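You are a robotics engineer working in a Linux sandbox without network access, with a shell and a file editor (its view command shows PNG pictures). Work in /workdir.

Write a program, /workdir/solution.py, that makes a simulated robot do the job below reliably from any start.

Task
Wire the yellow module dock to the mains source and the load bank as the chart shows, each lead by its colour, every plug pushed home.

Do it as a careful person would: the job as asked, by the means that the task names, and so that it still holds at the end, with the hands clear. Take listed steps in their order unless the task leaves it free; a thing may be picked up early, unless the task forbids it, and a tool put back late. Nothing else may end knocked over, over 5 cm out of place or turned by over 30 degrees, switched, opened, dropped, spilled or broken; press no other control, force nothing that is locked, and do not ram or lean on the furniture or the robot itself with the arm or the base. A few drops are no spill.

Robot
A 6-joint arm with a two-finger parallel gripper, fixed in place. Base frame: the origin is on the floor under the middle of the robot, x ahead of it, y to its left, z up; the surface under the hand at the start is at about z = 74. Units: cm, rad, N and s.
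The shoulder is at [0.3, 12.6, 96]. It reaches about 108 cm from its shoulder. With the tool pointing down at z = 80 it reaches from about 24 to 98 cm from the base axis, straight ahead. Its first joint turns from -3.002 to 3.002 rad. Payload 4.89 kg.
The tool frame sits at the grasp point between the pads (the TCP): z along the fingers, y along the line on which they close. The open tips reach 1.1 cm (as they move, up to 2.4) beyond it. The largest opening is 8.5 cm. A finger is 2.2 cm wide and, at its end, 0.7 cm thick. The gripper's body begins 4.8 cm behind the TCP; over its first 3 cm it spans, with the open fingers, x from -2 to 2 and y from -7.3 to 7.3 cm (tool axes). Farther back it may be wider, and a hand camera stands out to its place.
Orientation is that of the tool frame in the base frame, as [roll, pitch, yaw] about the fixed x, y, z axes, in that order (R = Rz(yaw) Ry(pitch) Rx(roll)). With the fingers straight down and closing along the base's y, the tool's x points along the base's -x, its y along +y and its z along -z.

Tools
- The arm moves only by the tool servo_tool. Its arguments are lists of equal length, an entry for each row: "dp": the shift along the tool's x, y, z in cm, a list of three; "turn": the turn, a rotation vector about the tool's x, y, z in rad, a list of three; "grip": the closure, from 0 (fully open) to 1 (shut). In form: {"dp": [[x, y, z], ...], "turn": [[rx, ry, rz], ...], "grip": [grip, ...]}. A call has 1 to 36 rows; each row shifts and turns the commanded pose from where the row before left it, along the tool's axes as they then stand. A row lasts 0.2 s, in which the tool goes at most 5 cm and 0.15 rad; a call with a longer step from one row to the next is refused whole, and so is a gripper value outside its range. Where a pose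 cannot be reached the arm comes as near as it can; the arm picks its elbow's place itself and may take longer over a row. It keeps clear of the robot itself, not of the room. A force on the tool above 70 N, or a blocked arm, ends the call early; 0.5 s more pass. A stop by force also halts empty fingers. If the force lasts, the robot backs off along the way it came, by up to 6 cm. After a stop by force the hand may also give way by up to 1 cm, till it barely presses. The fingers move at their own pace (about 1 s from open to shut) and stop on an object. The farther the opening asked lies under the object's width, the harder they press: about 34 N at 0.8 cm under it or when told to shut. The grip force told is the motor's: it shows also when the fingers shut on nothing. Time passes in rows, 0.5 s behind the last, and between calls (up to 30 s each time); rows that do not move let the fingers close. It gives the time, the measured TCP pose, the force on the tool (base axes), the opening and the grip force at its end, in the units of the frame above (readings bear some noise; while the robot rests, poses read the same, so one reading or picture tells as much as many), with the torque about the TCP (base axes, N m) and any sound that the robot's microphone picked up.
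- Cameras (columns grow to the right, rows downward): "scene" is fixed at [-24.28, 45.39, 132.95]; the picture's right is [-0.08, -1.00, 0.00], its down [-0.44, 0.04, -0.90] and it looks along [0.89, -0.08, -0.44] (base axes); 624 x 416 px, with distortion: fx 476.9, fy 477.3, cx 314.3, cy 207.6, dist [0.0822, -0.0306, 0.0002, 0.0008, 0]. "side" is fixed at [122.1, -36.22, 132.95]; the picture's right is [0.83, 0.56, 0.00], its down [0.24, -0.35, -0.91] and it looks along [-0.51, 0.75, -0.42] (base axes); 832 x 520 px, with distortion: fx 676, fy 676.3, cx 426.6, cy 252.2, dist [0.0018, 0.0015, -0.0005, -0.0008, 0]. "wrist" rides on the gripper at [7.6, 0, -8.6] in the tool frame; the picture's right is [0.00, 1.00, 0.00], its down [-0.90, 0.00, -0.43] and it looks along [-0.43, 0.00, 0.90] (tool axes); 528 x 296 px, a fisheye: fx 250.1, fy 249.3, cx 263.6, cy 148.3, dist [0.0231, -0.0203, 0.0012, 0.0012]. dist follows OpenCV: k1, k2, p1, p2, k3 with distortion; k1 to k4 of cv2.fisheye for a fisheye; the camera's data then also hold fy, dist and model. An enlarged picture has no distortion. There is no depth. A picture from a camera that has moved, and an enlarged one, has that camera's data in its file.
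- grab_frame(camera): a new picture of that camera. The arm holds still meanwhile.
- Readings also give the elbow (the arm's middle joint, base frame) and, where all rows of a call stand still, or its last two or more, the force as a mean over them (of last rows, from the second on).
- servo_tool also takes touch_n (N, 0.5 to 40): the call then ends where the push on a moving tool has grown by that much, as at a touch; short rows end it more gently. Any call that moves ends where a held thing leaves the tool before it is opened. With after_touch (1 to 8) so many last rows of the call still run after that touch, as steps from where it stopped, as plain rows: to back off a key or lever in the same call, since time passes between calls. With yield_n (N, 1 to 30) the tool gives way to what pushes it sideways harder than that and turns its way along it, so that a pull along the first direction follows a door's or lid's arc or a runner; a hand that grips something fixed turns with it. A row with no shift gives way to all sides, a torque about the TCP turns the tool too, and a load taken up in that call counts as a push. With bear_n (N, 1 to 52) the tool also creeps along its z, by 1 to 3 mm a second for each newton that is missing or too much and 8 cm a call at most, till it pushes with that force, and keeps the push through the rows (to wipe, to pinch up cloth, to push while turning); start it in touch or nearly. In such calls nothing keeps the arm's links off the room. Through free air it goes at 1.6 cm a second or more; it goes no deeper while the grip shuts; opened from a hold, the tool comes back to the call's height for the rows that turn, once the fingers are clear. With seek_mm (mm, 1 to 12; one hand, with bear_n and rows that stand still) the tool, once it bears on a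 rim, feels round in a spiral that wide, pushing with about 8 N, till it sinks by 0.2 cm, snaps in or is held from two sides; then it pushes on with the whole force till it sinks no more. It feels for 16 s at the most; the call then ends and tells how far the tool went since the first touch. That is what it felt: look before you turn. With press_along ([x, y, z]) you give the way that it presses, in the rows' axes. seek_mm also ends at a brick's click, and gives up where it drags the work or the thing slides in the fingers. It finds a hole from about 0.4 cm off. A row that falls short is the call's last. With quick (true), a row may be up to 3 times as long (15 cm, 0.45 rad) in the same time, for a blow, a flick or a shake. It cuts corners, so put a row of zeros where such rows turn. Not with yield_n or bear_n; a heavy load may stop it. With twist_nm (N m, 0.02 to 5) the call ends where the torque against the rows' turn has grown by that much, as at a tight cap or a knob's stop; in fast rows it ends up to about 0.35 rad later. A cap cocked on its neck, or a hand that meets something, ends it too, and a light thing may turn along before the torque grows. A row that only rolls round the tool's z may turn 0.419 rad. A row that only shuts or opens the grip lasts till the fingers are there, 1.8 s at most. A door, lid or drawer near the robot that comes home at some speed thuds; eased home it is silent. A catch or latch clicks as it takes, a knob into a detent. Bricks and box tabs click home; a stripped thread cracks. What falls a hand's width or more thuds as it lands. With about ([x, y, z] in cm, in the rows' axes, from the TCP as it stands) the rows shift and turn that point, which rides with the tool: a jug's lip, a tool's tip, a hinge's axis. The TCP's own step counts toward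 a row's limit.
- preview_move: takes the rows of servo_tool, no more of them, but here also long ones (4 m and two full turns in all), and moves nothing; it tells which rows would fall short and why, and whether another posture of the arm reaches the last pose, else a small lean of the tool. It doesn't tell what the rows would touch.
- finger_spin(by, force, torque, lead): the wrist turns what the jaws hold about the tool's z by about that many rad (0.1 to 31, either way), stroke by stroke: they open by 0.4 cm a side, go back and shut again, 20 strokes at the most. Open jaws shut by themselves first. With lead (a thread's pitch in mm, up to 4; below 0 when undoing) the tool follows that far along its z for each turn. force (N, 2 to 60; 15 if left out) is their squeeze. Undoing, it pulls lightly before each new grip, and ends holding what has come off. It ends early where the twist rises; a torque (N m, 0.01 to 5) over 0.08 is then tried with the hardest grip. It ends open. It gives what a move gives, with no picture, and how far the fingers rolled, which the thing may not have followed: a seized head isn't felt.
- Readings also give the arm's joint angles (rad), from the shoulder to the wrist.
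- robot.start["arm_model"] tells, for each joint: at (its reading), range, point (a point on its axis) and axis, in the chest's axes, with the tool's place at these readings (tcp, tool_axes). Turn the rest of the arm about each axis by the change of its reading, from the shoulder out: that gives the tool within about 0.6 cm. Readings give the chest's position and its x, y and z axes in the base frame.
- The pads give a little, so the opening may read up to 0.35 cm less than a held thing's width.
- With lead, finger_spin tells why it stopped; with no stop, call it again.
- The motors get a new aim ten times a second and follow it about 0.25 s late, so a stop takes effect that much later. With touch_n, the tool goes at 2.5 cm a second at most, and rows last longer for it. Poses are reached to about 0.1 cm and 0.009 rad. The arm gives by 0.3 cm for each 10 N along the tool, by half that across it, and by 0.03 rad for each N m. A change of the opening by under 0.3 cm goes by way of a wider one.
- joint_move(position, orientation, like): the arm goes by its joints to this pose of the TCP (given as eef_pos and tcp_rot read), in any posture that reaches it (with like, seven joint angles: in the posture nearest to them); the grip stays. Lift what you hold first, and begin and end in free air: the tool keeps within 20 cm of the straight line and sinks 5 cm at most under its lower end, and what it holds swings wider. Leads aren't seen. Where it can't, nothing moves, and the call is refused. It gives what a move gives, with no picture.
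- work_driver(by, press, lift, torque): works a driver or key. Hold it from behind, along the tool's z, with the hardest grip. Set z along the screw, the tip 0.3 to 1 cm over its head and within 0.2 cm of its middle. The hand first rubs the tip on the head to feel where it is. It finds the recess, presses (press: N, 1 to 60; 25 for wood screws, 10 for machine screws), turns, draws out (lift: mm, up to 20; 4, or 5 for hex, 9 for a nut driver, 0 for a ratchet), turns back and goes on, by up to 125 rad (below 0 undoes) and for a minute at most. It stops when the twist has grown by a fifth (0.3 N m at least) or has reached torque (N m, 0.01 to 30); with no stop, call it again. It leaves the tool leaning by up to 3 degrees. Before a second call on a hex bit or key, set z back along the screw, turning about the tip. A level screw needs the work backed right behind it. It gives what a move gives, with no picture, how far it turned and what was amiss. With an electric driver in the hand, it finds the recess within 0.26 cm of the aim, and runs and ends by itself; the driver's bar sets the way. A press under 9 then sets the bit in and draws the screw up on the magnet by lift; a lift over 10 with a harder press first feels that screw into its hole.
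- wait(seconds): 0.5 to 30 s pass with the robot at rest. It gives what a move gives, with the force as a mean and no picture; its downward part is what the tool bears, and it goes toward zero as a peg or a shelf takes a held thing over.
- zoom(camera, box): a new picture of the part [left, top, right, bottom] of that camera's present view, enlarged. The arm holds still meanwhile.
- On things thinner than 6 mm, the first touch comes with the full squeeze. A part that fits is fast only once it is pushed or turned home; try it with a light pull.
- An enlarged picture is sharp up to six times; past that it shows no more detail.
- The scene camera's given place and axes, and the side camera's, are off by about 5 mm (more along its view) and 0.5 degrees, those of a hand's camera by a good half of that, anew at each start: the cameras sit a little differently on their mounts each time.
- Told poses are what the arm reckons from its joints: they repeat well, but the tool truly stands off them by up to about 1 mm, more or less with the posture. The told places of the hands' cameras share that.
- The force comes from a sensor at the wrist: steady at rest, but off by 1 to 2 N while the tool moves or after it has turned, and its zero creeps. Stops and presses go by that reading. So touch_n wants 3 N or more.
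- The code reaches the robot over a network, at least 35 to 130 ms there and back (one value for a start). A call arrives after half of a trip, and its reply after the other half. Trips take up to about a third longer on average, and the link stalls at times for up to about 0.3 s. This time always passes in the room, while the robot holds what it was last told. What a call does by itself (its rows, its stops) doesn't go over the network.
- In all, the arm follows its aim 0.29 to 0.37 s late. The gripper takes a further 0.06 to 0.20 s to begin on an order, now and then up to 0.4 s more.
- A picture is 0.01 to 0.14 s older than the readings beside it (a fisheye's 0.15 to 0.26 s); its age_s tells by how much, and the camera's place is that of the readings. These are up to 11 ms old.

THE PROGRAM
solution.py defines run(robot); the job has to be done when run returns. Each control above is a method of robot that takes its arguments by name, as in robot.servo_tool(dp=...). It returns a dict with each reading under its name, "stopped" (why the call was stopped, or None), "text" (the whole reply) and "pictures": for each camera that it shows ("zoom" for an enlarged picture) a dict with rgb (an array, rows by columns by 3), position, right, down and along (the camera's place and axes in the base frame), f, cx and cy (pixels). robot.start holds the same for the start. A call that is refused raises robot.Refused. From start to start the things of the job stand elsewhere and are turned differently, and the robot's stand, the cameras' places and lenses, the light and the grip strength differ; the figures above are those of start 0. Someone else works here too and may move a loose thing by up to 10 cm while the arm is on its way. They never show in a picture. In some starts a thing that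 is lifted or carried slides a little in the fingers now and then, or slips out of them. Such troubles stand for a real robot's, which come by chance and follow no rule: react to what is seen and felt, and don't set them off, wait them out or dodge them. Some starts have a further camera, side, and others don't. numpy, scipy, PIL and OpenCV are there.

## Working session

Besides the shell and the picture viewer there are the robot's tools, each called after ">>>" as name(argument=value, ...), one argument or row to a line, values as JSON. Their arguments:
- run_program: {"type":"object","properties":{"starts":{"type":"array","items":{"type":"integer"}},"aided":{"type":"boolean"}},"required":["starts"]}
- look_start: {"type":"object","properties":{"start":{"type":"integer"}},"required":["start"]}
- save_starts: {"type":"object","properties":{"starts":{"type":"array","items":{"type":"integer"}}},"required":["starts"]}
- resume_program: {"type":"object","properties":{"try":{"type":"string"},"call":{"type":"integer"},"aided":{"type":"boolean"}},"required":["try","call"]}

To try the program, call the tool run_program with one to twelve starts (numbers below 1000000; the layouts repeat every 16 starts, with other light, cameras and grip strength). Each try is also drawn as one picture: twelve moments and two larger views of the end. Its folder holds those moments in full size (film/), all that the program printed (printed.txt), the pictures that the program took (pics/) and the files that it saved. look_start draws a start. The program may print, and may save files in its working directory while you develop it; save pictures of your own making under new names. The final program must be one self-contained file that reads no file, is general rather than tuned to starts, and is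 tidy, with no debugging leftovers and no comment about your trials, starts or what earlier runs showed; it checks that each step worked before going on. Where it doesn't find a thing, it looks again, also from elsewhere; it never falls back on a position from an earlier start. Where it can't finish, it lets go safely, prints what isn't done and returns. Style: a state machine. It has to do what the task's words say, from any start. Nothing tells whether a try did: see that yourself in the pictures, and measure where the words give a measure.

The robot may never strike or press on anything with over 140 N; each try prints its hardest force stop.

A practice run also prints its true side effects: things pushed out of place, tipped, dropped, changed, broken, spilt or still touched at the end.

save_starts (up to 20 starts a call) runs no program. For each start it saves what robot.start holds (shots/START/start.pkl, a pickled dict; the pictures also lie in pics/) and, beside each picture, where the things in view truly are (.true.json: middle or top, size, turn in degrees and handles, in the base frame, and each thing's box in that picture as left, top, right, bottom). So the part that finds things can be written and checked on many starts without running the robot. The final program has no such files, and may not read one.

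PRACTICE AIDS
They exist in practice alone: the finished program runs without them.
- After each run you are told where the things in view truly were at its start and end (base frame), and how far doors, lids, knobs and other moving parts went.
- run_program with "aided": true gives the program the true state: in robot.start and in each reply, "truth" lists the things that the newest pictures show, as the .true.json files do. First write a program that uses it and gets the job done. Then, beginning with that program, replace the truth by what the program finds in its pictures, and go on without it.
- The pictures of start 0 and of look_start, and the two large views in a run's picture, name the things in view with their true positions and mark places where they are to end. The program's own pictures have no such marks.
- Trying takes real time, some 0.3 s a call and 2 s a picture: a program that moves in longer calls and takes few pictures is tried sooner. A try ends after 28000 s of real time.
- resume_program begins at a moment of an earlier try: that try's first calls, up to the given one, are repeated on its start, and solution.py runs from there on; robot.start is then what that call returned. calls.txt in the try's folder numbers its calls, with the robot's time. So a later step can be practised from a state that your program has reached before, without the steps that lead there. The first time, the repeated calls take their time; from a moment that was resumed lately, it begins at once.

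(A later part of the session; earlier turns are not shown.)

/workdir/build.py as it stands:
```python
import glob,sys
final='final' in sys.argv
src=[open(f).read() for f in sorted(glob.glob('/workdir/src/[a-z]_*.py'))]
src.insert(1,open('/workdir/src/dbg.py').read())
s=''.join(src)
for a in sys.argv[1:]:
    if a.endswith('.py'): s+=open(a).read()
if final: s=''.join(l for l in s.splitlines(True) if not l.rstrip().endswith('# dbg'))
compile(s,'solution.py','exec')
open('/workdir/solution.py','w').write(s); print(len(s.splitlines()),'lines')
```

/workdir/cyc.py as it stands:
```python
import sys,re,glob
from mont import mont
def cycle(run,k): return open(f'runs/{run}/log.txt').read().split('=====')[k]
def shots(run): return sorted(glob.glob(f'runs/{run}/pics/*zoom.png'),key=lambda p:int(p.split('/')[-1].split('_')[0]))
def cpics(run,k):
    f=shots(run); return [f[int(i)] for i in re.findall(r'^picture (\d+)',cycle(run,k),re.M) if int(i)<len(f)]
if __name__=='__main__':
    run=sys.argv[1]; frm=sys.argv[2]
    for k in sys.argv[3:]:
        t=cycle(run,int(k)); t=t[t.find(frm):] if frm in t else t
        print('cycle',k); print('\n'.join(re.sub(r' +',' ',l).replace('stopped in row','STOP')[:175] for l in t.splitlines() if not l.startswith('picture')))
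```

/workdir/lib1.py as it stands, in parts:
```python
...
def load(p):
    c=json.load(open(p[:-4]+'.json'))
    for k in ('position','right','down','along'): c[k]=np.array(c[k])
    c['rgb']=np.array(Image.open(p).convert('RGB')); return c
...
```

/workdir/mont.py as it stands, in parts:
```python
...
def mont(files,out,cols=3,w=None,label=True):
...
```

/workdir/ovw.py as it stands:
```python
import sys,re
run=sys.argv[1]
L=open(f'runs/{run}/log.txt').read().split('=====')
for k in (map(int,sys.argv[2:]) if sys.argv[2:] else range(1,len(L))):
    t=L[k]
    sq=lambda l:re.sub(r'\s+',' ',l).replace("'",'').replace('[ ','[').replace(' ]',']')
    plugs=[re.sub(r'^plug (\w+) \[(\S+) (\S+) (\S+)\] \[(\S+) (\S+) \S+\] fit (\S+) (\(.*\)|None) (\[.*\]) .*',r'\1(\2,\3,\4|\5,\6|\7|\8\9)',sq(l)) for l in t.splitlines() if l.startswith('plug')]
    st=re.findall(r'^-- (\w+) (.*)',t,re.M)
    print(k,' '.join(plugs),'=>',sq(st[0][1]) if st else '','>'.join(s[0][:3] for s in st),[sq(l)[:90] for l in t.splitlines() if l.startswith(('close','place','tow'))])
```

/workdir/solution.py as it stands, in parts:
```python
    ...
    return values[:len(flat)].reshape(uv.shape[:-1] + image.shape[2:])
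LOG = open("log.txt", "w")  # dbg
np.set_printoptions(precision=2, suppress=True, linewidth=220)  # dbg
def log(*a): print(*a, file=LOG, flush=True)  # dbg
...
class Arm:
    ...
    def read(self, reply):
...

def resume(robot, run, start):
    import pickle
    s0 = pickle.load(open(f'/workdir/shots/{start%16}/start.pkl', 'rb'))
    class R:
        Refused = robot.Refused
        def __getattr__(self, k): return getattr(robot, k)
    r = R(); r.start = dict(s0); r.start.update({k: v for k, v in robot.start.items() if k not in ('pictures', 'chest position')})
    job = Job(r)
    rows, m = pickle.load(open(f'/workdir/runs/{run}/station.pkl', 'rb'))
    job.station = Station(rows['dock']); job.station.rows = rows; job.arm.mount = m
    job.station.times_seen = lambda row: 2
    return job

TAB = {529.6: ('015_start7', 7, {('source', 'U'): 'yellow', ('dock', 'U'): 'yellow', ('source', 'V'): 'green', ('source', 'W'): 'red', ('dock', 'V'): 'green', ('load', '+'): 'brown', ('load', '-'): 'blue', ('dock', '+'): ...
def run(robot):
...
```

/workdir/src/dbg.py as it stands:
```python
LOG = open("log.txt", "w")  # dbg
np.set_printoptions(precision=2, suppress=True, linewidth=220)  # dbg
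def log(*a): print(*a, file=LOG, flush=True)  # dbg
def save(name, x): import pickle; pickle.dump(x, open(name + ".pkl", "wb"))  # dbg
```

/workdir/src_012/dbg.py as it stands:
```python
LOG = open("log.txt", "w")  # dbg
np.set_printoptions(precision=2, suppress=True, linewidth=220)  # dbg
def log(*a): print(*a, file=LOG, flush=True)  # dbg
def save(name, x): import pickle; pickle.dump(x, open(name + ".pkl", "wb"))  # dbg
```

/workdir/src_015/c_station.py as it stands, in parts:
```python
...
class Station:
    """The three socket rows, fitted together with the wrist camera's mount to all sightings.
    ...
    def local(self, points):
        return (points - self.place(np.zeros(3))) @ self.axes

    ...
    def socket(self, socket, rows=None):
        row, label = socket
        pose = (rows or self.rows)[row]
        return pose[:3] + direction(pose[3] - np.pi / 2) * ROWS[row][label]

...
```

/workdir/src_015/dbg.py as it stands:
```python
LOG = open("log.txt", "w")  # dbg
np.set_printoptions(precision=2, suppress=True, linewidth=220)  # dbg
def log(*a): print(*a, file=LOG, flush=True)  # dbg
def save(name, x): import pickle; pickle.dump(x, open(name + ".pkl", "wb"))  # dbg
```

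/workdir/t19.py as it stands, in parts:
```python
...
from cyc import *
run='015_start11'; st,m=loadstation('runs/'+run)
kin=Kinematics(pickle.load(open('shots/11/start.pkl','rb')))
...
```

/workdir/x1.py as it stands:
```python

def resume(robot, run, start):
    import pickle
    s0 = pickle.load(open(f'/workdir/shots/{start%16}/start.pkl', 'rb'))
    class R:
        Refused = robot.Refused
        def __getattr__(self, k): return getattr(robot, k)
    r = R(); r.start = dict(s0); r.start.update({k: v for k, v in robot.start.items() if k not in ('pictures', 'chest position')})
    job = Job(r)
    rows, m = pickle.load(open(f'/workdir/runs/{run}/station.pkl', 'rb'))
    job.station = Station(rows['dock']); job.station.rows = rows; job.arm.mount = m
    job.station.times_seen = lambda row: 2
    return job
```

```bash
cd /workdir && sed -n 290,330p src/f_job.py; python3 ovw.py 024_start22; cat summ.py; cat mont.py
```

```text
            return self.missed()
        _, self.plug, self.grasp, self.room = min(options, key=lambda option: option[0])
        log("close", station.local(self.plug.middle), self.plug.axis @ station.axes, "fit %.2f" % self.plug.fit, self.grasp.kind, self.grasp.angles, "o%.1f t%.2f c%.2f" % (self.grasp.opening, self.grasp.turn, self.grasp.cost), self.make_room_for or "")  # dbg
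        return State.GRASP

    def on_trace(self):
        """Plan a pinch where the lead runs over the bench's edge or, with nothing else left to do, far from its socket."""
        station, origin = self.station, self.station.socket(WIRING[self.colour][0]) + self.station.axes[:, 1] * 20
        self.plug = self.grasp = None

        def from_edge(points):
            return ramp(np.abs(station.local(points)[..., 1] - BENCH_EDGE - 1.3), 0.0, 4.0)

        def cost(points):
            return 40 * from_edge(points) - np.linalg.norm(points - origin, axis=-1)

        for place in TRACE_PLACES[:1] if self.found else TRACE_PLACES:
            around = station.place(np.multiply(place, [self.side(self.colour), 1, 1]))
            cloud = cable_cloud(self.look_around(around, 23, 40), station, around, 20.0, 13.0, dict.fromkeys(HUES))
            room = Room(station, self.fitted, cloud, failed=self.failed)
            grasp = best_in_reach(cable_grasps(room, self.colour, cost, origin, [-1]), self.arm.kinematics)
            at_edge = grasp and from_edge(grasp.position) < 0.8
            if at_edge or (grasp and not self.found and (not self.grasp or grasp.cost < self.grasp.cost)):
                self.grasp, self.room = grasp, room
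            if at_edge:
                break
        if self.grasp or not self.found:
            self.tries[self.colour] += 2 if self.grasp else 5
        if not self.grasp:
            self.traced[self.colour, len(self.fitted)] += 1
            self.misses[self.colour] += 0 if self.found else 3
            return State.CHOOSE
        log("tow", station.local(self.grasp.position), self.grasp.angles, "o%.1f t%.2f c%.2f" % (self.grasp.opening, self.grasp.turn, self.grasp.cost))  # dbg
        return State.GRASP

    def give_up_grasp(self):
        self.failed.append(self.grasp)
        self.back_out(self.grasp.opening)
        return self.missed()

    def on_grasp(self):
1  => yellow None TRA>GRA>HAU ['tow [-24.32 -28.86 3.06] [0.52 0. -0.] o2.2 t0.00 c-2.19']
2 yellow(-11.24,-21.28,0.64|-0.25,-0.97|0.99|(0.56, firm)[red]) red(-9.02,-11.51,0.78|1.,-0.02|0.85|(0.0, firm)[yellow, green]) green(0.3,-24.14,0.74|1.,-0.05|1.00|(0.0, firm)[]) => yellow (dock, U) INS>GRA>SET ['close [-11.28 -21.26 0.74] [-0.24 -0.97 0.02] fit 0.95 firm [-2.9 0.01 0.22] o4.0 t-0.30 c', 'place [-18.1 -19.8 2.76] [-3.8 0.01 0.2] False']
3 yellow(-19.41,-20.55,0.69|-0.94,-0.34|0.91|(0.03, firm)[]) red(-9.02,-11.49,0.76|1.,-0.02|1.00|(0.01, firm)[yellow, green]) green(0.28,-24.11,0.74|1.,-0.05|1.00|(0.01, firm)[]) => red (dock, W) INS>GRA>CAR>ENT>PUS ['close [-8.97 -11.48 0.79] [1. -0.02 0.] fit 1.00 firm [-0.81 -0. 0.2] o3.2 t0.00 c0.01 ']
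4 yellow(-17.76,-21.23,1.05|0.99,-0.07|0.79|(0.03, firm)[]) green(0.51,-23.3,0.7|0.99,-0.16|1.00|(0.01, firm)[]) => green (dock, V) INS>GRA>CAR ['close [0.5 -23.33 0.74] [0.99 -0.16 0.01] fit 1.00 firm [-0.94 0. 0.21] o3.2 t0.00 c0.01 ']
5 yellow(-17.8,-20.68,0.7|-0.99,-0.15|0.84|(0.04, firm)[]) green(-4.84,-7.11,2.25|0.32,0.78|0.81|(2.52, plug)[yellow]) => green (dock, V) INS>GRA ['close [-4.81 -7.1 2.27] [0.31 0.79 -0.52] fit 0.86 firm [0.09 -0.05 -0.13] o4.0 t-0.30 c2.']
6 yellow(-17.45,-20.61,0.72|-0.97,-0.25|0.83|(0.05, firm)[]) green(-4.5,-6.67,2.14|0.42,0.77|0.74|(1.38, firm)[]) => green (dock, V) INS>GRA ['close [-4.42 -6.59 2.14] [0.42 0.76 -0.49] fit 0.93 firm [0.17 0.21 -0.12] o3.2 t0.00 c2.4']
7 yellow(-17.41,-20.71,0.71|-0.97,-0.25|0.79|(0.05, firm)[]) green(-5.22,-7.23,2.43|0.43,0.7|0.68|(1.91, firm)[]) => green (dock, V) INS>GRA ['close [-5.17 -7.21 2.38] [0.44 0.7 -0.56] fit 0.83 firm [0.06 0.25 -0.21] o3.2 t0.00 c3.05']
8 yellow(-14.95,-20.73,0.75|-0.88,-0.48|0.73|(0.1, firm)[]) green(-4.47,-5.26,2.39|0.5,0.7|0.58|(2.44, firm)[]) => yellow (dock, U) INS>GRA>SET ['close [-14.97 -20.73 0.77] [-0.88 -0.48 0.01] fit 0.76 firm [2.86 0. 0.11] o3.2 t0.00 c2.3', 'place [-3.38 -19.66 3.53] [1.96 0. 0.1] False']
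9 yellow(-7.59,-20.91,0.8|-0.15,-0.99|0.96|(0.15, firm)[]) green(-4.29,-1.43,1.68|0.23,0.9|0.75|(3.99, plug)[]) => yellow (dock, U) INS>GRA>SET ['close [-7.6 -20.95 0.9] [-0.15 -0.99 -0.06] fit 1.00 firm [-2.5 -0.06 0.04] o3.2 t0.00 c1.', 'place [-0.36 -20.48 3.5] [-3.4 -0.06 0.11] False']
10 yellow(-7.24,-21.81,0.6|-0.11,-0.99|0.98|(0.7, firm)[]) green(-4.39,-1.66,1.49|0.27,0.91|0.76|(3.64, plug)[yellow]) => green (dock, V) INS>GRA>SET ['close [-4.35 -1.65 1.56] [0.28 0.91 -0.32] fit 0.96 plug [0.49 0. 0.28] o1.5 t0.00 c4.40 ', 'place [-1.74 -17.62 2.79] [0.49 0. 0.6] False']
11 yellow(-5.15,-24.77,0.66|0.03,-1.|0.99|(0.17, firm)[]) green(-1.07,-11.32,1.1|0.64,0.74|0.87|(0.2, firm)[]) => yellow (dock, U) INS>GRA>CAR>ENT>PUS ['close [-5.16 -24.83 0.66] [0.03 -1. 0.02] fit 0.97 firm [-2.33 0. 0.22] o3.2 t0.00 c0.17 ']
12 brown(12.52,-9.52,0.79|-0.98,-0.17|0.97|(0.03, firm)[blue]) brown(11.77,-5.3,0.8|-0.98,-0.17|0.97|(1.43, firm)[blue]) blue(9.92,-24.82,0.76|-0.98,-0.21|1.00|(0.02, firm)[]) blue(9.01,-20.62,0.76|-0.98,-0.21|1.00|(0.03, firm)[]) => brown (load, +) INS>GRA>CAR>ENT>PUS ['close [12.47 -9.56 0.87] [-0.98 -0.18 0.01] fit 0.98 firm [2.54 0. 0.21] o3.2 t0.00 c0.03 ']
13  =>   []
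import sys,re,glob
# compact digest of runs: python3 summ.py 012 [full]
for d in sorted(glob.glob(f'runs/{sys.argv[1]}*'),key=lambda d:(d[5:8],int(d.split('start')[1]))):
    L=open(d+'/log.txt').read(); out=[]; segs=L.split('=====')
    print('#',d[5:],open(d+'/printed.txt').read().strip()[-300:],'| cycles',len(segs)-2)
    for k,sg in enumerate(segs[1:],1):
        states=re.findall(r'^-- (\w+)',sg,re.M); pk=re.findall(r'^poke .*depth (\S+)',sg,re.M); ps=re.findall(r'^pushed .*?(depth.*)',sg,re.M)
        normal=states==['INSPECT','GRASP','CARRY','ENTER','PUSH'] and len(pk)==1 and 'snap' in ps[0]
        ck=[c for c in re.findall(r'^check (.*)',sg,re.M) if abs(float(c.split()[-3]))>0.15 or float(c.split()[-1])<0.7]
        if re.search(r'passed its|blocked|fell short|unreach',sg): ck.append('HARD '+' '.join(set(re.findall(r'passed its|blocked|fell short|unreach',sg))))
        if re.search(r'^close.* t-?0\.[1-9]',sg,re.M) and 'turn' in sys.argv: normal=False
        if (normal and not ck or (states==['CHECK'] and not ck)) and 'full' not in sys.argv: continue
        who=re.findall(r'^-- \w+ (.*)',sg,re.M)
        g=lambda p:' '.join(re.sub(r'\s+',' ',x) for x in re.findall(p,sg,re.M))
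        print(f' {k}',who[0].replace("'",'') if who else '','>'.join(s[:3] for s in states),g(r'^close (.*)').replace('array','').replace(' fit',''),'|hov',g(r'^hover.* (fit.*)'),'|',g(r'^held .*-> (.*)'),'|',' '.join(pk),'|',' ; '.join(ps),ck or '')
import sys,numpy as np,cv2
from PIL import Image
def mont(files,out,cols=3,w=None,label=True):
    ims=[]
    for f in files:
        i=np.array(Image.open(f).convert('RGB')) if isinstance(f,str) else f.copy()
        if w: i=cv2.resize(i,(w,int(i.shape[0]*w/i.shape[1])),interpolation=cv2.INTER_AREA)
        if label and isinstance(f,str): cv2.putText(i,f.split('/')[-1][:-4],(3,14),0,0.45,(255,0,255),1)
        ims.append(i)
    H=max(i.shape[0] for i in ims);W=max(i.shape[1] for i in ims)
    rows=(len(ims)+cols-1)//cols
    o=np.zeros((rows*H,cols*W,3),np.uint8)
    for k,i in enumerate(ims): o[k//cols*H:k//cols*H+i.shape[0],k%cols*W:k%cols*W+i.shape[1]]=i
    Image.fromarray(o).save(out)
if __name__=='__main__':
    mont(sys.argv[4:],sys.argv[1],int(sys.argv[2]),int(sys.argv[3]) or None)
```

```bash
cd /workdir && cat src/c_station.py; python3 - <<'E'
import pickle,sys
sys.argv=['x']
exec(open('solution.py').read().split('def resume')[0].replace('open("log.txt", "w")','open("/tmp/log.txt","w")'))
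for r in ['015_start22','015_start7','015_start11']:
    rows,m=pickle.load(open(f'runs/{r}/station.pkl','rb'))
    st=Station(rows['dock']); st.rows=rows
    print([(l,st.local(st.socket(('dock',l))).round(2)[0]) for l in 'UVW+-'])
E
```

```text
# ---------------------------------------------------------------- the panels and their sockets

# Socket rows as seen from the front: each socket's distance to the right of the row's middle.
ROWS = {"dock": {"U": -12.15, "V": -6.65, "W": -1.15, "+": 6.65, "-": 12.15},
        "source": {"U": -5.5, "V": 0.0, "W": 5.5},
        "load": {"-": -2.75, "+": 2.75}}
# Where to look for the other rows: to the right of and above the dock's.
ROW_BESIDE_DOCK = {"source": (-33.3, -4.6), "load": (31.9, -4.6)}
DOCK_ROW_HEIGHT = 12.38
BENCH_ABOUT = 74.0


def brightness(view):
    if "brightness" not in view.maps:
        view.maps["brightness"] = view.rgb.astype(np.float32) @ np.array([0.4, 0.5, 0.1], np.float32)
    return view.maps["brightness"]


def find_dock(view):
    """Rough row pose (x, y, z, heading) of the yellow bar in a wide picture, and how well it fits."""
    red, green, blue = view.rgb.astype(np.float32).transpose(2, 0, 1)
    yellow = np.clip(((np.minimum(red, green) - blue) / (np.maximum(red, green) + 20) - 0.2) / 0.2, 0, 1)
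    section = [(0.0, -1.3), (0.0, 2.8), (2.8, 3.4)]
    inner = [(s, n, h) for s in np.linspace(-14.3, 14.3, 9) for n, h in section]
    outer = [(s, n, h) for s in np.linspace(-10, 10, 6) for n, h in [(0.0, -4.0), (6.5, 4.0)]]
    outer += [(s, n, h) for s in (-18.0, 18.0) for n, h in section]
    s, n, h = np.array(inner + outer).T
    weights = np.r_[np.full(len(inner), 1 / len(inner)), np.full(len(outer), -1 / len(outer))]
    z = BENCH_ABOUT + DOCK_ROW_HEIGHT

    def scores(poses):
        cos, sin = np.cos(poses[:, 2:]), np.sin(poses[:, 2:])
        points = np.stack([poses[:, :1] + sin * s + cos * n, poses[:, 1:2] - cos * s + sin * n, z + h + 0 * cos], -1)
        return view.sample(yellow, points) @ weights

    places = combinations(np.arange(-110.0, 110, 2), np.arange(-110.0, 110, 2), [z + 1.5])
    places = places[(view.sample(cv2.dilate(yellow, np.ones((5, 5))), places) > 0.5)
                    & (np.hypot(places[:, 0], places[:, 1]) < 115)]
    if not len(places):
        return None, 0.0
    poses = np.array([(p[0], p[1], bearing(p) + turn) for p in places for turn in np.arange(-1.3, 1.31, 0.1)])
    poses = poses[np.argmax(scores(poses))] + combinations(*[np.linspace(-1, 1, 11)] * 3) * [3, 3, 0.15]
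    fit = scores(poses)
    x, y, heading = poses[fit > fit.max() - 0.03].mean(0)
    return np.array([x, y, z, heading]), float(fit.max())


def socket_centre(view, guess, heading, share=0.9):
    """The middle of a socket's dark rim near a guess, if that share of the rim shows."""
    angle, radius = np.linspace(0, 2 * np.pi, 48, endpoint=False), np.arange(0.64, 1.4, 0.02)
    right = direction(heading - np.pi / 2)
    spokes = np.cos(angle)[:, None] * right + np.sin(angle)[:, None] * UP
    terms = np.column_stack([np.ones_like(angle), np.cos(angle), np.sin(angle), np.cos(2 * angle), np.sin(2 * angle)])
    for _ in range(2):
        points = guess + spokes[:, None] * radius[:, None]
        if not view.shows(points).all():
            return None
        rise = np.gradient(cv2.GaussianBlur(view.sample(brightness(view), points), (9, 1), 1.5), axis=1)
        weight = np.clip(rise - 0.5 * rise.max(1, keepdims=True), 0, None) + 1e-9
        edge, good = weight @ radius / weight.sum(1), np.ones(len(angle), bool)
        for _ in range(3):
            shape = np.linalg.lstsq(terms[good], edge[good], rcond=None)[0]
            miss = np.abs(terms @ shape - edge)
            good = miss < max(0.03, 2 * np.median(miss))
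        guess = guess + shape[1] * right + shape[2] * UP
    return guess if np.mean(miss < 0.04) >= share and 0.8 < shape[0] < 1.25 else None


def find_row(view, pose, offsets, slack):
    """Pixels of a row's sockets, by label, sought within slack cm of the row's supposed pose."""
    span = max(abs(o) for o in offsets.values())
    grid = plane_grid(pose[:3], direction(pose[3] - np.pi / 2), -UP, span + slack + 1, slack + 1, 0.1)
    radius = np.hypot(*np.meshgrid(*[np.arange(-14, 15) * 0.1] * 2))
    pattern = np.interp(radius, [0.3, 0.4, 0.65, 0.78, 0.92, 1.08], [0.2, 0.45, 0.45, 0.15, 0.15, 1.0])
    flat = cv2.copyMakeBorder(view.sample(brightness(view), grid), 14, 14, 14, 14, cv2.BORDER_REPLICATE)
    match = cv2.matchTemplate(flat, pattern.astype(np.float32), cv2.TM_CCOEFF_NORMED) * view.shows(grid, 8)
    wide, border = cv2.dilate(match, np.ones((7, 5))), int(span * 10)
    best, cells = -1.0, None
    for scale, slant in combinations(np.arange(0.85, 1.16, 0.025), np.arange(-0.12, 0.121, 0.03)):
        steps = np.round(np.outer(list(offsets.values()), [slant, 1]) * scale * 10).astype(int)
        total = sum(np.roll(wide, tuple(-step), (0, 1)) for step in steps)[:, border:-border]
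        if total.max() > best:
            best, cells = total.max(), steps + np.unravel_index(total.argmax(), total.shape) + [0, border]
    found = {}
    for label, (row, column) in zip(offsets, cells):
        window = slice(max(row - 4, 0), max(row + 5, 0)), slice(max(column - 4, 0), max(column + 5, 0))
        if match[window].size and match[window].max() > 0.7:
            guess = grid[window].reshape(-1, 3)[match[window].argmax()]
            centre = socket_centre(view, guess, pose[3])
            if centre is not None:
                found[label] = view.project(centre)
    return found


class Station:
    """The three socket rows, fitted together with the wrist camera's mount to all sightings.

    Station coordinates are (to the right of the dock's middle, into the panels, above the bench).
    """

    def __init__(self, dock):
        self.rows = {"dock": dock}
        self.guesses = dict(self.rows)
        self.sightings = []

    @property
    def heading(self):
        return self.rows["dock"][3]

    @property
    def bench(self):
        return self.rows["dock"][2] - DOCK_ROW_HEIGHT

    @property
    def axes(self):
        return np.column_stack([direction(self.heading - np.pi / 2), direction(self.heading), UP])

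    def place(self, local):
        return np.r_[self.rows["dock"][:2], self.bench] + np.asarray(local) @ self.axes.T

    def local(self, points):
        return (points - self.place(np.zeros(3))) @ self.axes

    def expect(self, row):
        right, up = ROW_BESIDE_DOCK[row]
        self.rows[row] = self.guesses[row] = np.r_[self.place([right, 0, DOCK_ROW_HEIGHT + up]), self.heading]

    def socket(self, socket, rows=None):
        row, label = socket
        pose = (rows or self.rows)[row]
        return pose[:3] + direction(pose[3] - np.pi / 2) * ROWS[row][label]

    def inward(self, socket):
        return direction(self.rows[socket[0]][3])

    def times_seen(self, row):
        return sum(seen == row for _, seen, _ in self.sightings)

    def agrees(self, view, row, found):
        """Whether these sockets show about where they are supposed to be."""
        places = view.meet(np.array(list(found.values())), self.rows[row][:3], direction(self.rows[row][3]))
        return np.linalg.norm(places - [self.socket((row, label)) for label in found], axis=1).max() < 1.5

    def adjust(self, mount):
        """Refit the rows and the mount; returns the mount and the misfit in cm."""
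        names = list(self.rows)

        def misfit(x):
            rows = dict(zip(names, x[6:].reshape(-1, 4)))
            errors = []
            for view, row, found in self.sightings:
                points = np.array([self.socket((row, label), rows) for label in found])
                miss = view.correct(x[:6]).project(points) - np.array(list(found.values()))
                errors.append((miss / view.f).ravel() * np.linalg.norm(rows[row][:3] - view.position))
            return np.concatenate(errors)

        def residuals(x):
            drift = (x[6:].reshape(-1, 4) - [self.guesses[n] for n in names]) / [5, 5, 2, 0.1]
            return np.r_[misfit(x) / 0.04, x[:6] / [0.25, 0.25, 0.5, 0.005, 0.005, 0.005], drift.ravel()]

        x = least_squares(residuals, np.concatenate([mount] + [self.rows[n] for n in names]),
                          loss="soft_l1", x_scale="jac").x
        self.rows = dict(zip(names, x[6:].reshape(-1, 4)))
        return x[:6], float(np.sqrt(np.mean(misfit(x) ** 2)))
[('U', np.float64(-12.15)), ('V', np.float64(-6.65)), ('W', np.float64(-1.15)), ('+', np.float64(6.65)), ('-', np.float64(12.15))]
[('U', np.float64(-12.15)), ('V', np.float64(-6.65)), ('W', np.float64(-1.15)), ('+', np.float64(6.65)), ('-', np.float64(12.15))]
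[('U', np.float64(-12.15)), ('V', np.float64(-6.65)), ('W', np.float64(-1.15)), ('+', np.float64(6.65)), ('-', np.float64(12.15))]
```

```bash
cd /workdir && python3 cyc.py 024_start22 close 5 6 7 8 | cut -c1-190; grep -n "" runs/024_start22/calls.txt | sed -n '1,3p'; wc -l runs/024_start22/calls.txt
```

```text
cycle 5
close [-4.81 -7.1 2.27] [ 0.31 0.79 -0.52] fit 0.86 firm [ 0.09 -0.05 -0.13] o4.0 t-0.30 c2.56 
-- GRASP green ('dock', 'V')
move 648.6 [55.51 42.81 98.76] [ 0.09 -0.05 -0.13] err [0.02 0.06 0.07] F [ 1.55 -2.61 0.11] w 3.88 snap 
wary
move 654.6 [54.07 42.05 86.87] [ 0.09 -0.05 -0.13] err [ 0.05 -0.03 0. ] F [-0.12 0.4 -0.11] w 3.88 snap 
move 657.3 [53.58 41.8 82.91] [ 0.09 -0.05 -0.13] err [-0.03 0.04 0. ] F [ 0.56 -0.13 0.11] w 3.88 snap 
hover [-0.09 -0.16 -0.05] 0.01 fit 0.83
move 659.2 [53.29 41.47 80.73] [ 0.09 -0.05 -0.13] err [0.01 0.02 0.02] F [-0.4 0. 1.1] w 3.88 snap 
move 661.0 [53.07 41.36 78.94] [ 0.09 -0.05 -0.13] err [0.12 0.06 0.44] F [0.4 0.4 0. ] w 3.88 snap STOP 6: the force on the tool changed by
move 662.3 [53.19 41.42 79.38] [ 0.1 -0.05 -0.12] err [-0.02 0. 0.02] F [-0.25 -0.07 0.09] w 3.88 snap 
move 669.8 [55.04 42.37 95.26] [ 0.1 -0.05 -0.12] err [ 0.06 0. -0.06] F [-0.1 0.11 -0.55] w 3.88 snap 
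cycle 6
close [-4.42 -6.59 2.14] [ 0.42 0.76 -0.49] fit 0.93 firm [ 0.17 0.21 -0.12] o3.2 t0.00 c2.43 
-- GRASP green ('dock', 'V')
move 702.6 [57.91 37.96 97.51] [ 0.17 0.21 -0.12] err [-0.03 -0.08 -0.02] F [ 0.3 0.74 -0.45] w 3.2 snap 
wary
move 708.5 [56.05 40.15 85.86] [ 0.17 0.21 -0.12] err [-0.02 0.08 -0.01] F [ 0.09 -0.33 0.93] w 3.2 snap 
move 711.1 [55.43 40.88 81.97] [ 0.17 0.21 -0.12] err [-0.01 -0.05 -0. ] F [0.2 0.04 0. ] w 3.2 snap 
hover [-0.18 0.3 -0.1 ] -0.10 fit 0.89
move 712.8 [54.83 41.55 79.84] [ 0.17 0.21 -0.12] err [ 0.51 -0.55 1.63] F [-0.6 -1. 2.4] w 3.2 snap STOP 1: the force on the tool changed by
move 714.1 [55.34 41. 81.47] [ 0.16 0.21 -0.12] err [0.01 0. 0. ] F [-0.58 -1.11 2.61] w 3.2 snap 
move 721.6 [57.74 38.07 97.02] [ 0.16 0.21 -0.12] err [ 0.04 0.07 -0.17] F [ 0.6 -0.13 0.16] w 3.2 snap 
cycle 7
close [-5.17 -7.21 2.38] [ 0.44 0.7 -0.56] fit 0.83 firm [ 0.06 0.25 -0.21] o3.2 t0.00 c3.05 
-- GRASP green ('dock', 'V')
move 753.4 [57.71 36.91 97.75] [ 0.06 0.25 -0.21] err [-0.03 0.01 0.01] F [-0.54 -0.11 0.47] w 3.2 snap 
wary
move 759.3 [55.03 39.64 86.37] [ 0.06 0.25 -0.21] err [ 0.01 -0.02 0.06] F [ 0.22 -0.08 0.56] w 3.2 snap 
move 762.0 [54.14 40.55 82.58] [ 0.06 0.25 -0.21] err [-0.09 0.02 -0.04] F [ 0.31 0.06 -0.08] w 3.2 snap 
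hover [-0.04 0.08 -0.02] -0.03 fit 0.82
move 763.9 [53.59 41.12 80.5 ] [ 0.06 0.25 -0.21] err [ 0. -0.01 -0.01] F [-0.3 -1.1 1.4] w 3.2 snap 
move 765.7 [53.19 41.53 78.79] [ 0.06 0.25 -0.21] err [ 0.23 -0.05 0.58] F [-0.4 -0.5 1.3] w 3.2 snap STOP 6: the force on the tool changed by
move 767.0 [53.42 41.48 79.37] [ 0.06 0.25 -0.2 ] err [0.01 0. 0.01] F [-0.33 -0.12 1.19] w 3.2 snap 
move 774.5 [56.82 37.78 94.57] [ 0.06 0.25 -0.2 ] err [ 0.08 0.03 -0.04] F [-0.29 -0.27 0.05] w 3.2 snap 
cycle 8
close [-14.97 -20.73 0.77] [-0.88 -0.48 0.01] fit 0.76 firm [2.86 0. 0.11] o3.2 t0.00 c2.32 
-- GRASP yellow ('dock', 'U')
move 809.8 [40.72 38.38 96.59] [2.86 0. 0.11] err [ 0.04 -0.02 0.05] F [ 3.16 -4.15 0.09] w 3.2 snap 
wary
move 815.7 [39.5 38.74 84.66] [2.86 0. 0.11] err [-0.07 0.03 0.03] F [0.39 0.19 0. ] w 3.2 snap 
move 818.4 [39.09 38.85 80.68] [2.86 0. 0.11] err [-0.03 -0.01 -0.02] F [-0.4 0.08 0.1 ] w 3.2 snap 
hover [-0.02 0.02 0. ] -0.00 fit 0.71
move 820.3 [38.88 38.9 78.49] [2.86 0. 0.11] err [-0.05 0.05 -0. ] F [0.6 0.1 0.6] w 3.2 snap 
move 822.4 [38.7 38.95 76.7 ] [2.86 0. 0.11] err [ 0.06 -0.03 0.24] F [ 0.54 -1.01 4.36] w 3.2 snap STOP 7: the force on the tool changed by
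move 825.4 [38.76 38.92 76.94] [2.86 0. 0.11] err [ 0.01 -0.14 0.67] F [0.81 1.26 2.9 ] w 1.9 snap STOP 1: the force on the tool passed its
-- SET_DOWN yellow ('dock', 'U')
place [ -3.38 -19.66 3.53] [1.96 0. 0.1 ] False
move 831.8 [46.12 32. 79.6 ] [1.96 0. 0.1 ] err [-1.74 1.78 -0.15] F [-1.5 4.7 0.9] w 0.37 snap STOP 15: the force on the tool changed b
move 833.9 [44.38 33.78 79.45] [ 2.16 -0. 0.11] err [0. 0.01 0.02] F [-0.67 2.11 0.08] w 2.35 snap 
move 841.5 [45.29 32.32 95.38] [ 2.16 -0. 0.11] err [-0.01 -0.07 -0.02] F [-0.21 0.45 -0.01] w 2.35 snap 
1:1 3.2 s servo_tool
2:2 3.2 s zoom
3:3 5.8 s servo_tool
455 runs/024_start22/calls.txt
```

```bash
cd /workdir && grep -n -E " (81[5-9]|82[0-9])\.[0-9] s" runs/024_start22/calls.txt; sed -n 1,3p runs/024_start22/calls.txt; tail -3 runs/024_start22/calls.txt; cat > x3.py <<'E'

def run(robot):
    job = resume(robot, "024_start22", 22)
    arm = job.arm
    r = robot.servo_tool(dp=[[0,0,0]]*3, turn=[[0,0,0]]*3, grip=[1.0]*3, yield_n=12)
    print(r["text"])
    r = robot.servo_tool(dp=[[0,0,0]]*3, turn=[[0,0,0]]*3, grip=[1.0]*3)
    print(r["text"])
E
python3 build.py x1.py x3.py
```

```text
337:337 815.7 s servo_tool
338:338 818.4 s servo_tool
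339:339 818.4 s zoom
340:340 820.3 s servo_tool
341:341 822.4 s servo_tool
342:342 825.4 s servo_tool
1 3.2 s servo_tool
2 3.2 s zoom
3 5.8 s servo_tool
453 1119.3 s zoom
454 1126.5 s servo_tool
455 1130.1 s servo_tool
1613 lines
```

>>> resume_program(
  try="024_start22",
  call=341,
)

```text
start 22: the program ran to its end; ended at 825 s after 2 calls; force stops 0; side effects: lt yellow a is still touched; lt green cord is still touched; lt red cord is still touched; picture: runs/025_start22/film.png
truly, at the start (base frame, cm): yellow power lead middle [45.5, 49.6, 74.3]; yellow test plug middle [54.7, 35.3, 74.7], turned -132.0 degrees; yellow test plug middle [57.5, 38.5, 74.7], turned 51.0 degrees; green power lead middle [33.2, 41.1, 74.4]; green test plug middle [43.3, 27.2, 74.7], turned -137.0 degrees; green test plug middle [45.9, 30.8, 74.7], turned -137.0 degrees; red power lead middle [28.3, 50.5, 74.5]; red test plug middle [42.0, 41.3, 74.7], turned 62.0 degrees; red test plug middle [44.3, 44.5, 74.7], turned 64.0 degrees; brown power lead middle [79.2, 20.4, 74.3]; brown test plug middle [64.4, 28.2, 74.7], turned -125.0 degrees; brown test plug middle [66.8, 31.7, 74.7], turned -126.0 degrees; blue power lead middle [66.9, 12.0, 74.3]; blue test plug middle [51.7, 19.2, 74.7], turned 57.0 degrees; blue test plug middle [54.0, 22.8, 74.7], turned 58.0 degrees
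truly, at the end (base frame, cm): yellow power lead middle [39.8, 51.2, 77.9]; yellow test plug middle [36.3, 39.4, 74.7], turned -101.0 degrees; yellow test plug middle [33.9, 69.9, 81.8], turned -46.0 degrees; green power lead middle [35.2, 45.9, 77.5]; green test plug middle [55.6, 43.4, 75.3], turned 86.0 degrees; green test plug middle [37.8, 66.0, 81.8], turned -47.0 degrees; red power lead middle [43.8, 44.3, 78.9]; red test plug middle [60.5, 43.3, 86.4], turned 135.0 degrees; red test plug middle [41.7, 62.1, 81.8], turned -46.0 degrees; brown power lead middle [79.2, 20.4, 74.3]; brown test plug middle [64.4, 28.2, 74.7], turned -125.0 degrees; brown test plug middle [66.8, 31.7, 74.7], turned -126.0 degrees; blue power lead middle [66.9, 12.0, 74.3]; blue test plug middle [51.7, 19.2, 74.7], turned 57.0 degrees; blue test plug middle [54.0, 22.8, 74.7], turned 58.0 degrees; docked power module middle [78.4, 58.6, 84.2], turned -45.0 degrees
time_s: 824.1
eef_pos: [38.7, 39.06, 77.81]
tcp_rot: [3.128, 0.117, -0.29]
force: [1.4, 3.4, 11.2]
mean force: [-0.13, 3.95, 15.14]
wrist_torque: [0.14, 0.1, -0.05]
grip_width: 0.48
finger_force: 37.1
joint angles: [0.569, 0.435, 0.0, 2.086, 2.431, 1.492, -2.286]
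elbow: [20.71, 10.19, 134.61]
joints allow a turn about the tool's z of: [5.236, -0.698]
chest position: [0.0, -0.01, 95.99]
chest axes: [[1.0, 0.0, 0.0001], [0.0, 1.0, 0.0001], [-0.0001, -0.0001, 1.0]]
time_s: 825.4
eef_pos: [38.69, 39.04, 77.81]
tcp_rot: [3.126, 0.115, -0.29]
force: [0.6, 3.2, 11.6]
mean force: [0.84, 3.22, 11.67]
wrist_torque: [0.11, 0.05, -0.06]
grip_width: 0.48
finger_force: 36.6
joint angles: [0.569, 0.435, 0.0, 2.086, 2.431, 1.494, -2.286]
elbow: [20.71, 10.19, 134.61]
joints allow a turn about the tool's z of: [5.236, -0.698]
chest position: [0.0, -0.01, 95.99]
chest axes: [[1.0, 0.0, 0.0001], [0.0, 1.0, 0.0001], [-0.0001, -0.0001, 1.0]]
```

```bash
cd /workdir && cat runs/01[245]_*/log.txt runs/023*/log.txt | grep '^check' | awk '{print $2,$3,$5,$7}' | python3 -c "
import sys,collections,numpy as np
d=collections.defaultdict(list)
for l in sys.stdin:
    a,b,p,f=l.split(); d[a+b].append((float(p),float(f)))
for k,v in d.items():
    v=np.array(v); print(k,len(v),np.sort(v[:,0]).round(2).tolist(),'minfit',v[:,1].min())
"; grep -n -E "^(check|pushed)" runs/015_start12/log.txt; ls runs/015_start12 | head -30
```

```text
('load','-') 23 [-0.01, -0.0, -0.0, -0.0, -0.0, -0.0, -0.0, -0.0, -0.0, -0.0, -0.0, -0.0, -0.0, -0.0, -0.0, -0.0, -0.0, -0.0, -0.0, -0.0, 0.04, 0.06, 0.08] minfit 0.99
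('load','+') 25 [-0.02, -0.01, -0.01, -0.0, -0.0, -0.0, -0.0, -0.0, -0.0, -0.0, -0.0, -0.0, -0.0, -0.0, -0.0, -0.0, -0.0, -0.0, -0.0, 0.01, 0.01, 0.02, 0.02, 0.03, 0.03] minfit 0.99
('dock','+') 25 [-0.0, -0.0, -0.0, -0.0, -0.0, -0.0, -0.0, -0.0, -0.0, -0.0, -0.0, -0.0, -0.0, -0.0, -0.0, -0.0, -0.0, -0.0, 0.01, 0.01, 0.03, 0.08, 0.09, 0.11, 0.11] minfit 1.0
('dock','-') 22 [-0.0, -0.0, -0.0, -0.0, -0.0, -0.0, -0.0, -0.0, -0.0, -0.0, -0.0, -0.0, -0.0, -0.0, -0.0, -0.0, -0.0, -0.0, -0.0, -0.0, 0.05, 0.08] minfit 1.0
('dock','U') 24 [-0.0, -0.0, -0.0, -0.0, -0.0, -0.0, -0.0, -0.0, -0.0, -0.0, -0.0, -0.0, 0.02, 0.02, 0.02, 0.03, 0.04, 0.04, 0.05, 0.07, 0.09, 0.09, 0.12, 0.12] minfit 0.83
('dock','V') 25 [-0.1, -0.01, -0.0, -0.0, -0.0, -0.0, -0.0, -0.0, -0.0, -0.0, -0.0, -0.0, -0.0, -0.0, -0.0, -0.0, -0.0, -0.0, -0.0, -0.0, -0.0, -0.0, -0.0, -0.0, 0.06] minfit 0.0
('dock','W') 24 [-0.0, -0.0, -0.0, -0.0, -0.0, 0.0, -0.0, -0.0, -0.0, -0.0, -0.0, -0.0, -0.0, 0.0, -0.0, -0.0, 0.01, 0.04, 0.06, 0.07, 0.07, 0.07, 0.08, 0.24] minfit 0.99
('source','U') 25 [-0.0, -0.0, -0.0, -0.0, 0.0, -0.0, -0.0, -0.0, -0.0, -0.0, -0.0, -0.0, 0.0, -0.0, -0.0, -0.0, -0.0, -0.0, -0.0, 0.0, -0.0, -0.0, -0.0, -0.0, 0.12] minfit 0.99
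('source','V') 25 [-0.0, -0.0, -0.0, -0.0, -0.0, -0.0, -0.0, -0.0, -0.0, -0.0, -0.0, -0.0, -0.0, -0.0, -0.0, -0.0, -0.0, 0.01, 0.01, 0.02, 0.09, 0.09, 0.1, 0.11, 0.42] minfit 0.96
('source','W') 25 [-0.0, -0.0, -0.0, -0.0, -0.0, -0.0, -0.0, -0.0, -0.0, -0.0, -0.0, -0.0, -0.0, -0.0, -0.0, -0.0, -0.0, -0.0, -0.0, -0.0, -0.0, 0.02, 0.08, 0.15, 0.21] minfit 0.85
72:pushed yellow ('source', 'U') depth 1.81 proud -0.00 fit 1.00 snap
120:pushed red ('source', 'W') depth 1.90 proud -0.00 fit 1.00 snap
164:pushed red ('dock', 'W') depth 1.89 proud -0.00 fit 1.00 snap
207:pushed green ('source', 'V') depth 2.00 proud -0.00 fit 1.00 snap
364:pushed yellow ('dock', 'U') depth 1.80 proud 0.07 fit 0.68 snap
407:pushed green ('dock', 'V') depth 1.97 proud -0.00 fit 1.00 snap
453:pushed brown ('load', '+') depth 1.94 proud -0.00 fit 1.00 snap
496:pushed brown ('dock', '+') depth 1.81 proud -0.00 fit 1.00 snap
567:pushed blue ('load', '-') depth 1.86 proud -0.00 fit 1.00 snap
608:pushed blue ('dock', '-') depth 1.78 proud -0.00 fit 1.00 snap
617:check ('load', '-') proud -0.00 fit 1.00
618:check ('load', '+') proud -0.00 fit 1.00
625:check ('dock', '+') proud -0.00 fit 1.00
626:check ('dock', '-') proud -0.00 fit 1.00
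633:check ('dock', 'U') proud 0.12 fit 0.90
634:check ('dock', 'V') proud -0.00 fit 1.00
635:check ('dock', 'W') proud 0.24 fit 1.00
642:check ('source', 'U') proud -0.00 fit 1.00
643:check ('source', 'V') proud -0.00 fit 1.00
644:check ('source', 'W') proud 0.21 fit 1.00
calls.txt
film
film.png
log.txt
pics
printed.txt
solution.py
station.pkl
```

```bash
cd /workdir && python3 - <<'E'
from cyc import *
import re
run='015_start12'
L=open(f'runs/{run}/log.txt').read().split('=====')
f=cpics(run,len(L)-1); print(len(f))
mont(f[6:12],'pics/m.png',3,620)
E
```

```text
12
```

View /workdir/pics/m.png

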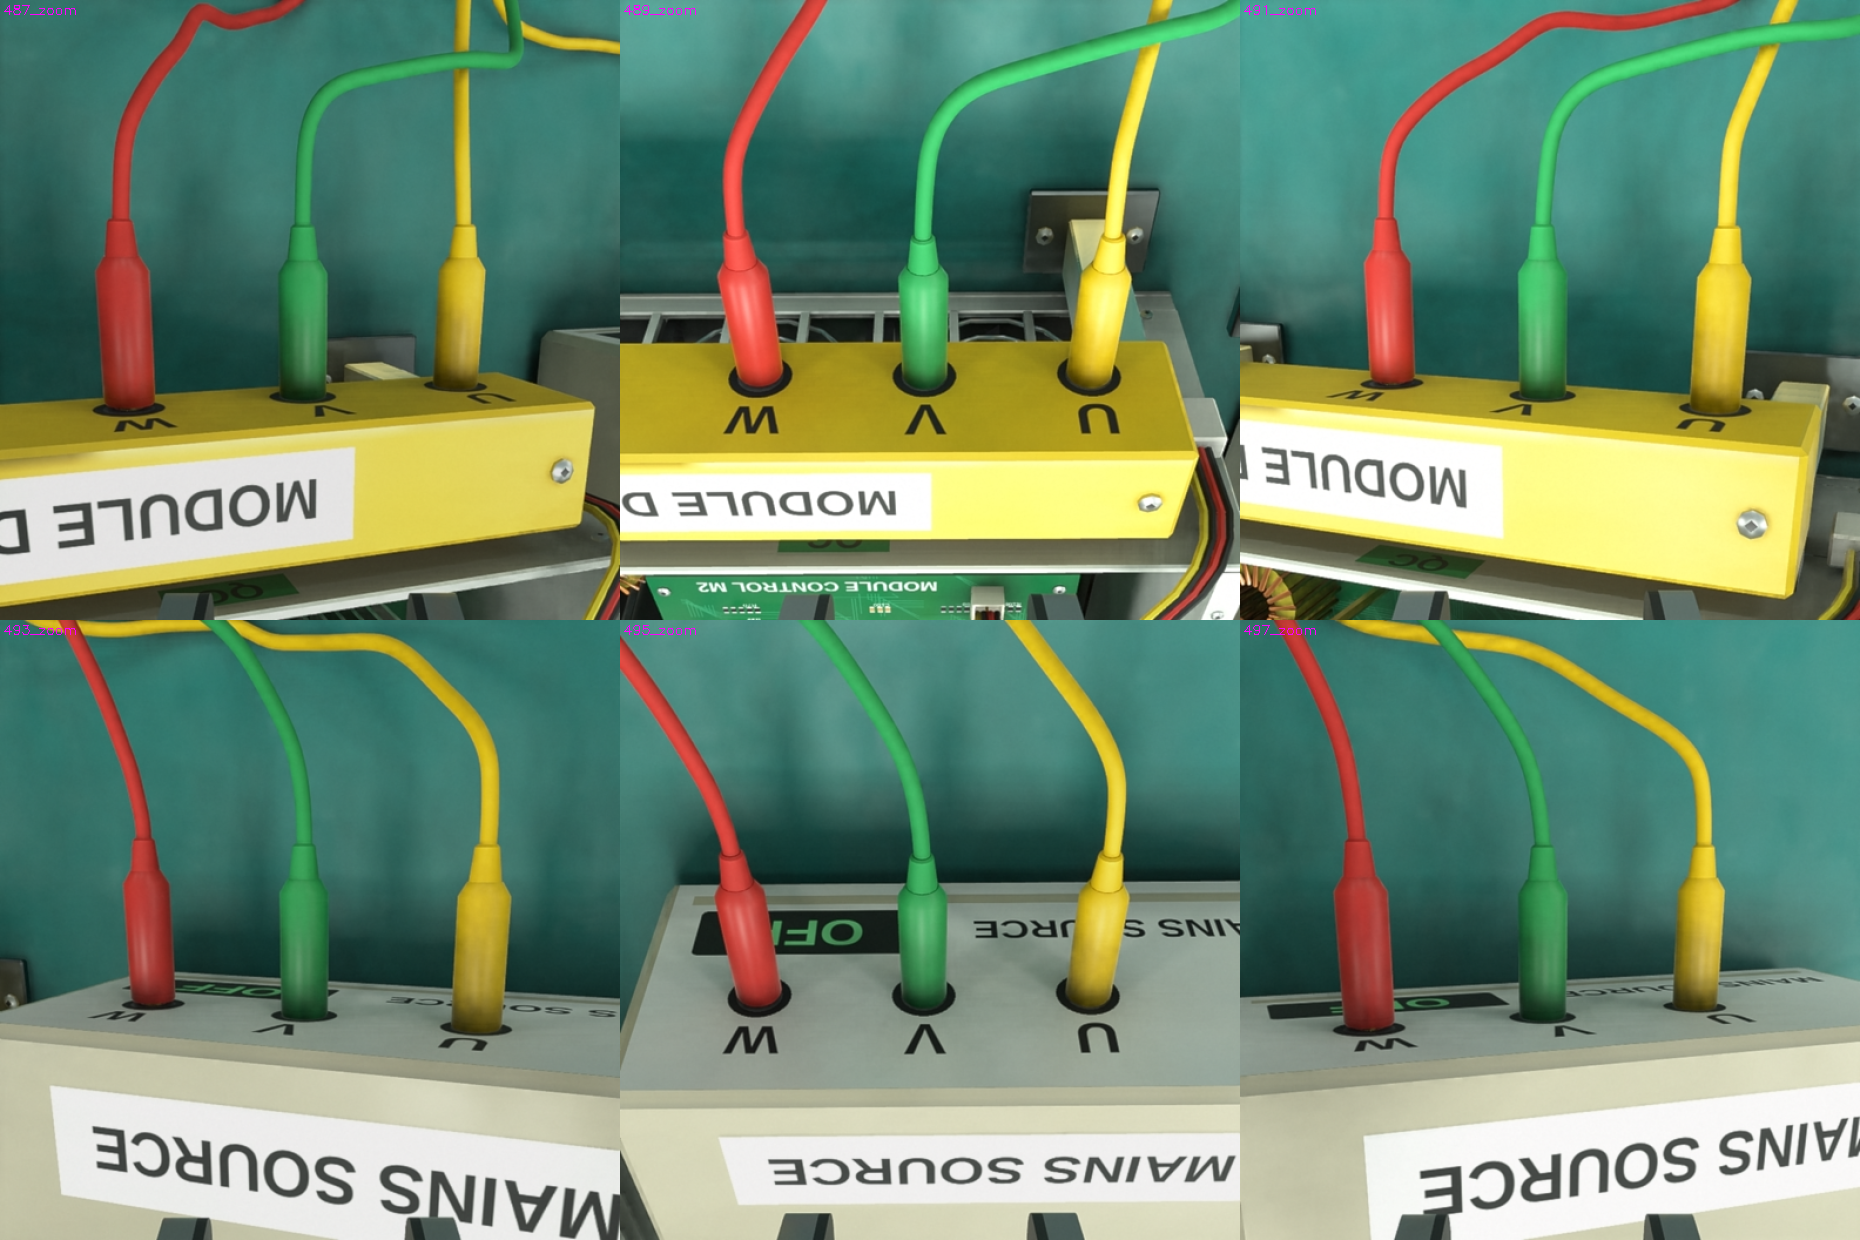

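```bash
cd /workdir && cat dev.py | head -60; ls runs/015_start12/pics | head -5; cat runs/015_start12/pics/$(ls runs/015_start12/pics | grep json | tail -1)
```

```text
import glob,json,pickle,os,sys,time
from PIL import Image
from mont import mont
def log(*a): pass
def save(*a): pass
for f in sorted(glob.glob('/workdir/src/[a-z]_*.py')): exec(open(f).read())
np.set_printoptions(precision=2,suppress=True,linewidth=200)
def loadview(p,mount=None,hide=True):
    c=json.load(open(p[:-4]+'.json')); c['rgb']=np.array(Image.open(p).convert('RGB')); v=View(c)
    if mount is not None:
        v.correct(mount)
        if hide: v.free_rows=int(np.clip(v.centre[1]+FINGERS_FROM*v.f[1],1,v.size[1]))
    return v
def loadstation(d):
    rows,m=pickle.load(open(d+'/station.pkl','rb')); st=Station(rows['dock']); st.rows=rows; return st,m
def truth(i):
    d={}
    for c in ['scene','wrist','side']:
        for t in json.load(open(f'/workdir/shots/{i}/pics/000_{c}.true.json'))['things']: d[(t['name'],tuple(t['centre']))]=t
    return [t for t in d.values() if 'plug' in t['name']]
000_scene.json
000_scene.png
000_side.json
000_side.png
000_wrist.json
{"position": [51.82, 46.2, 107.13], "right": [-0.6676, 0.6625, 0.3397], "down": [0.7444, 0.5873, 0.3178], "along": [0.0111, 0.4651, -0.8852], "f": 723.8, "cx": 261.0, "cy": 442.5, "age_s": 0.192}
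```

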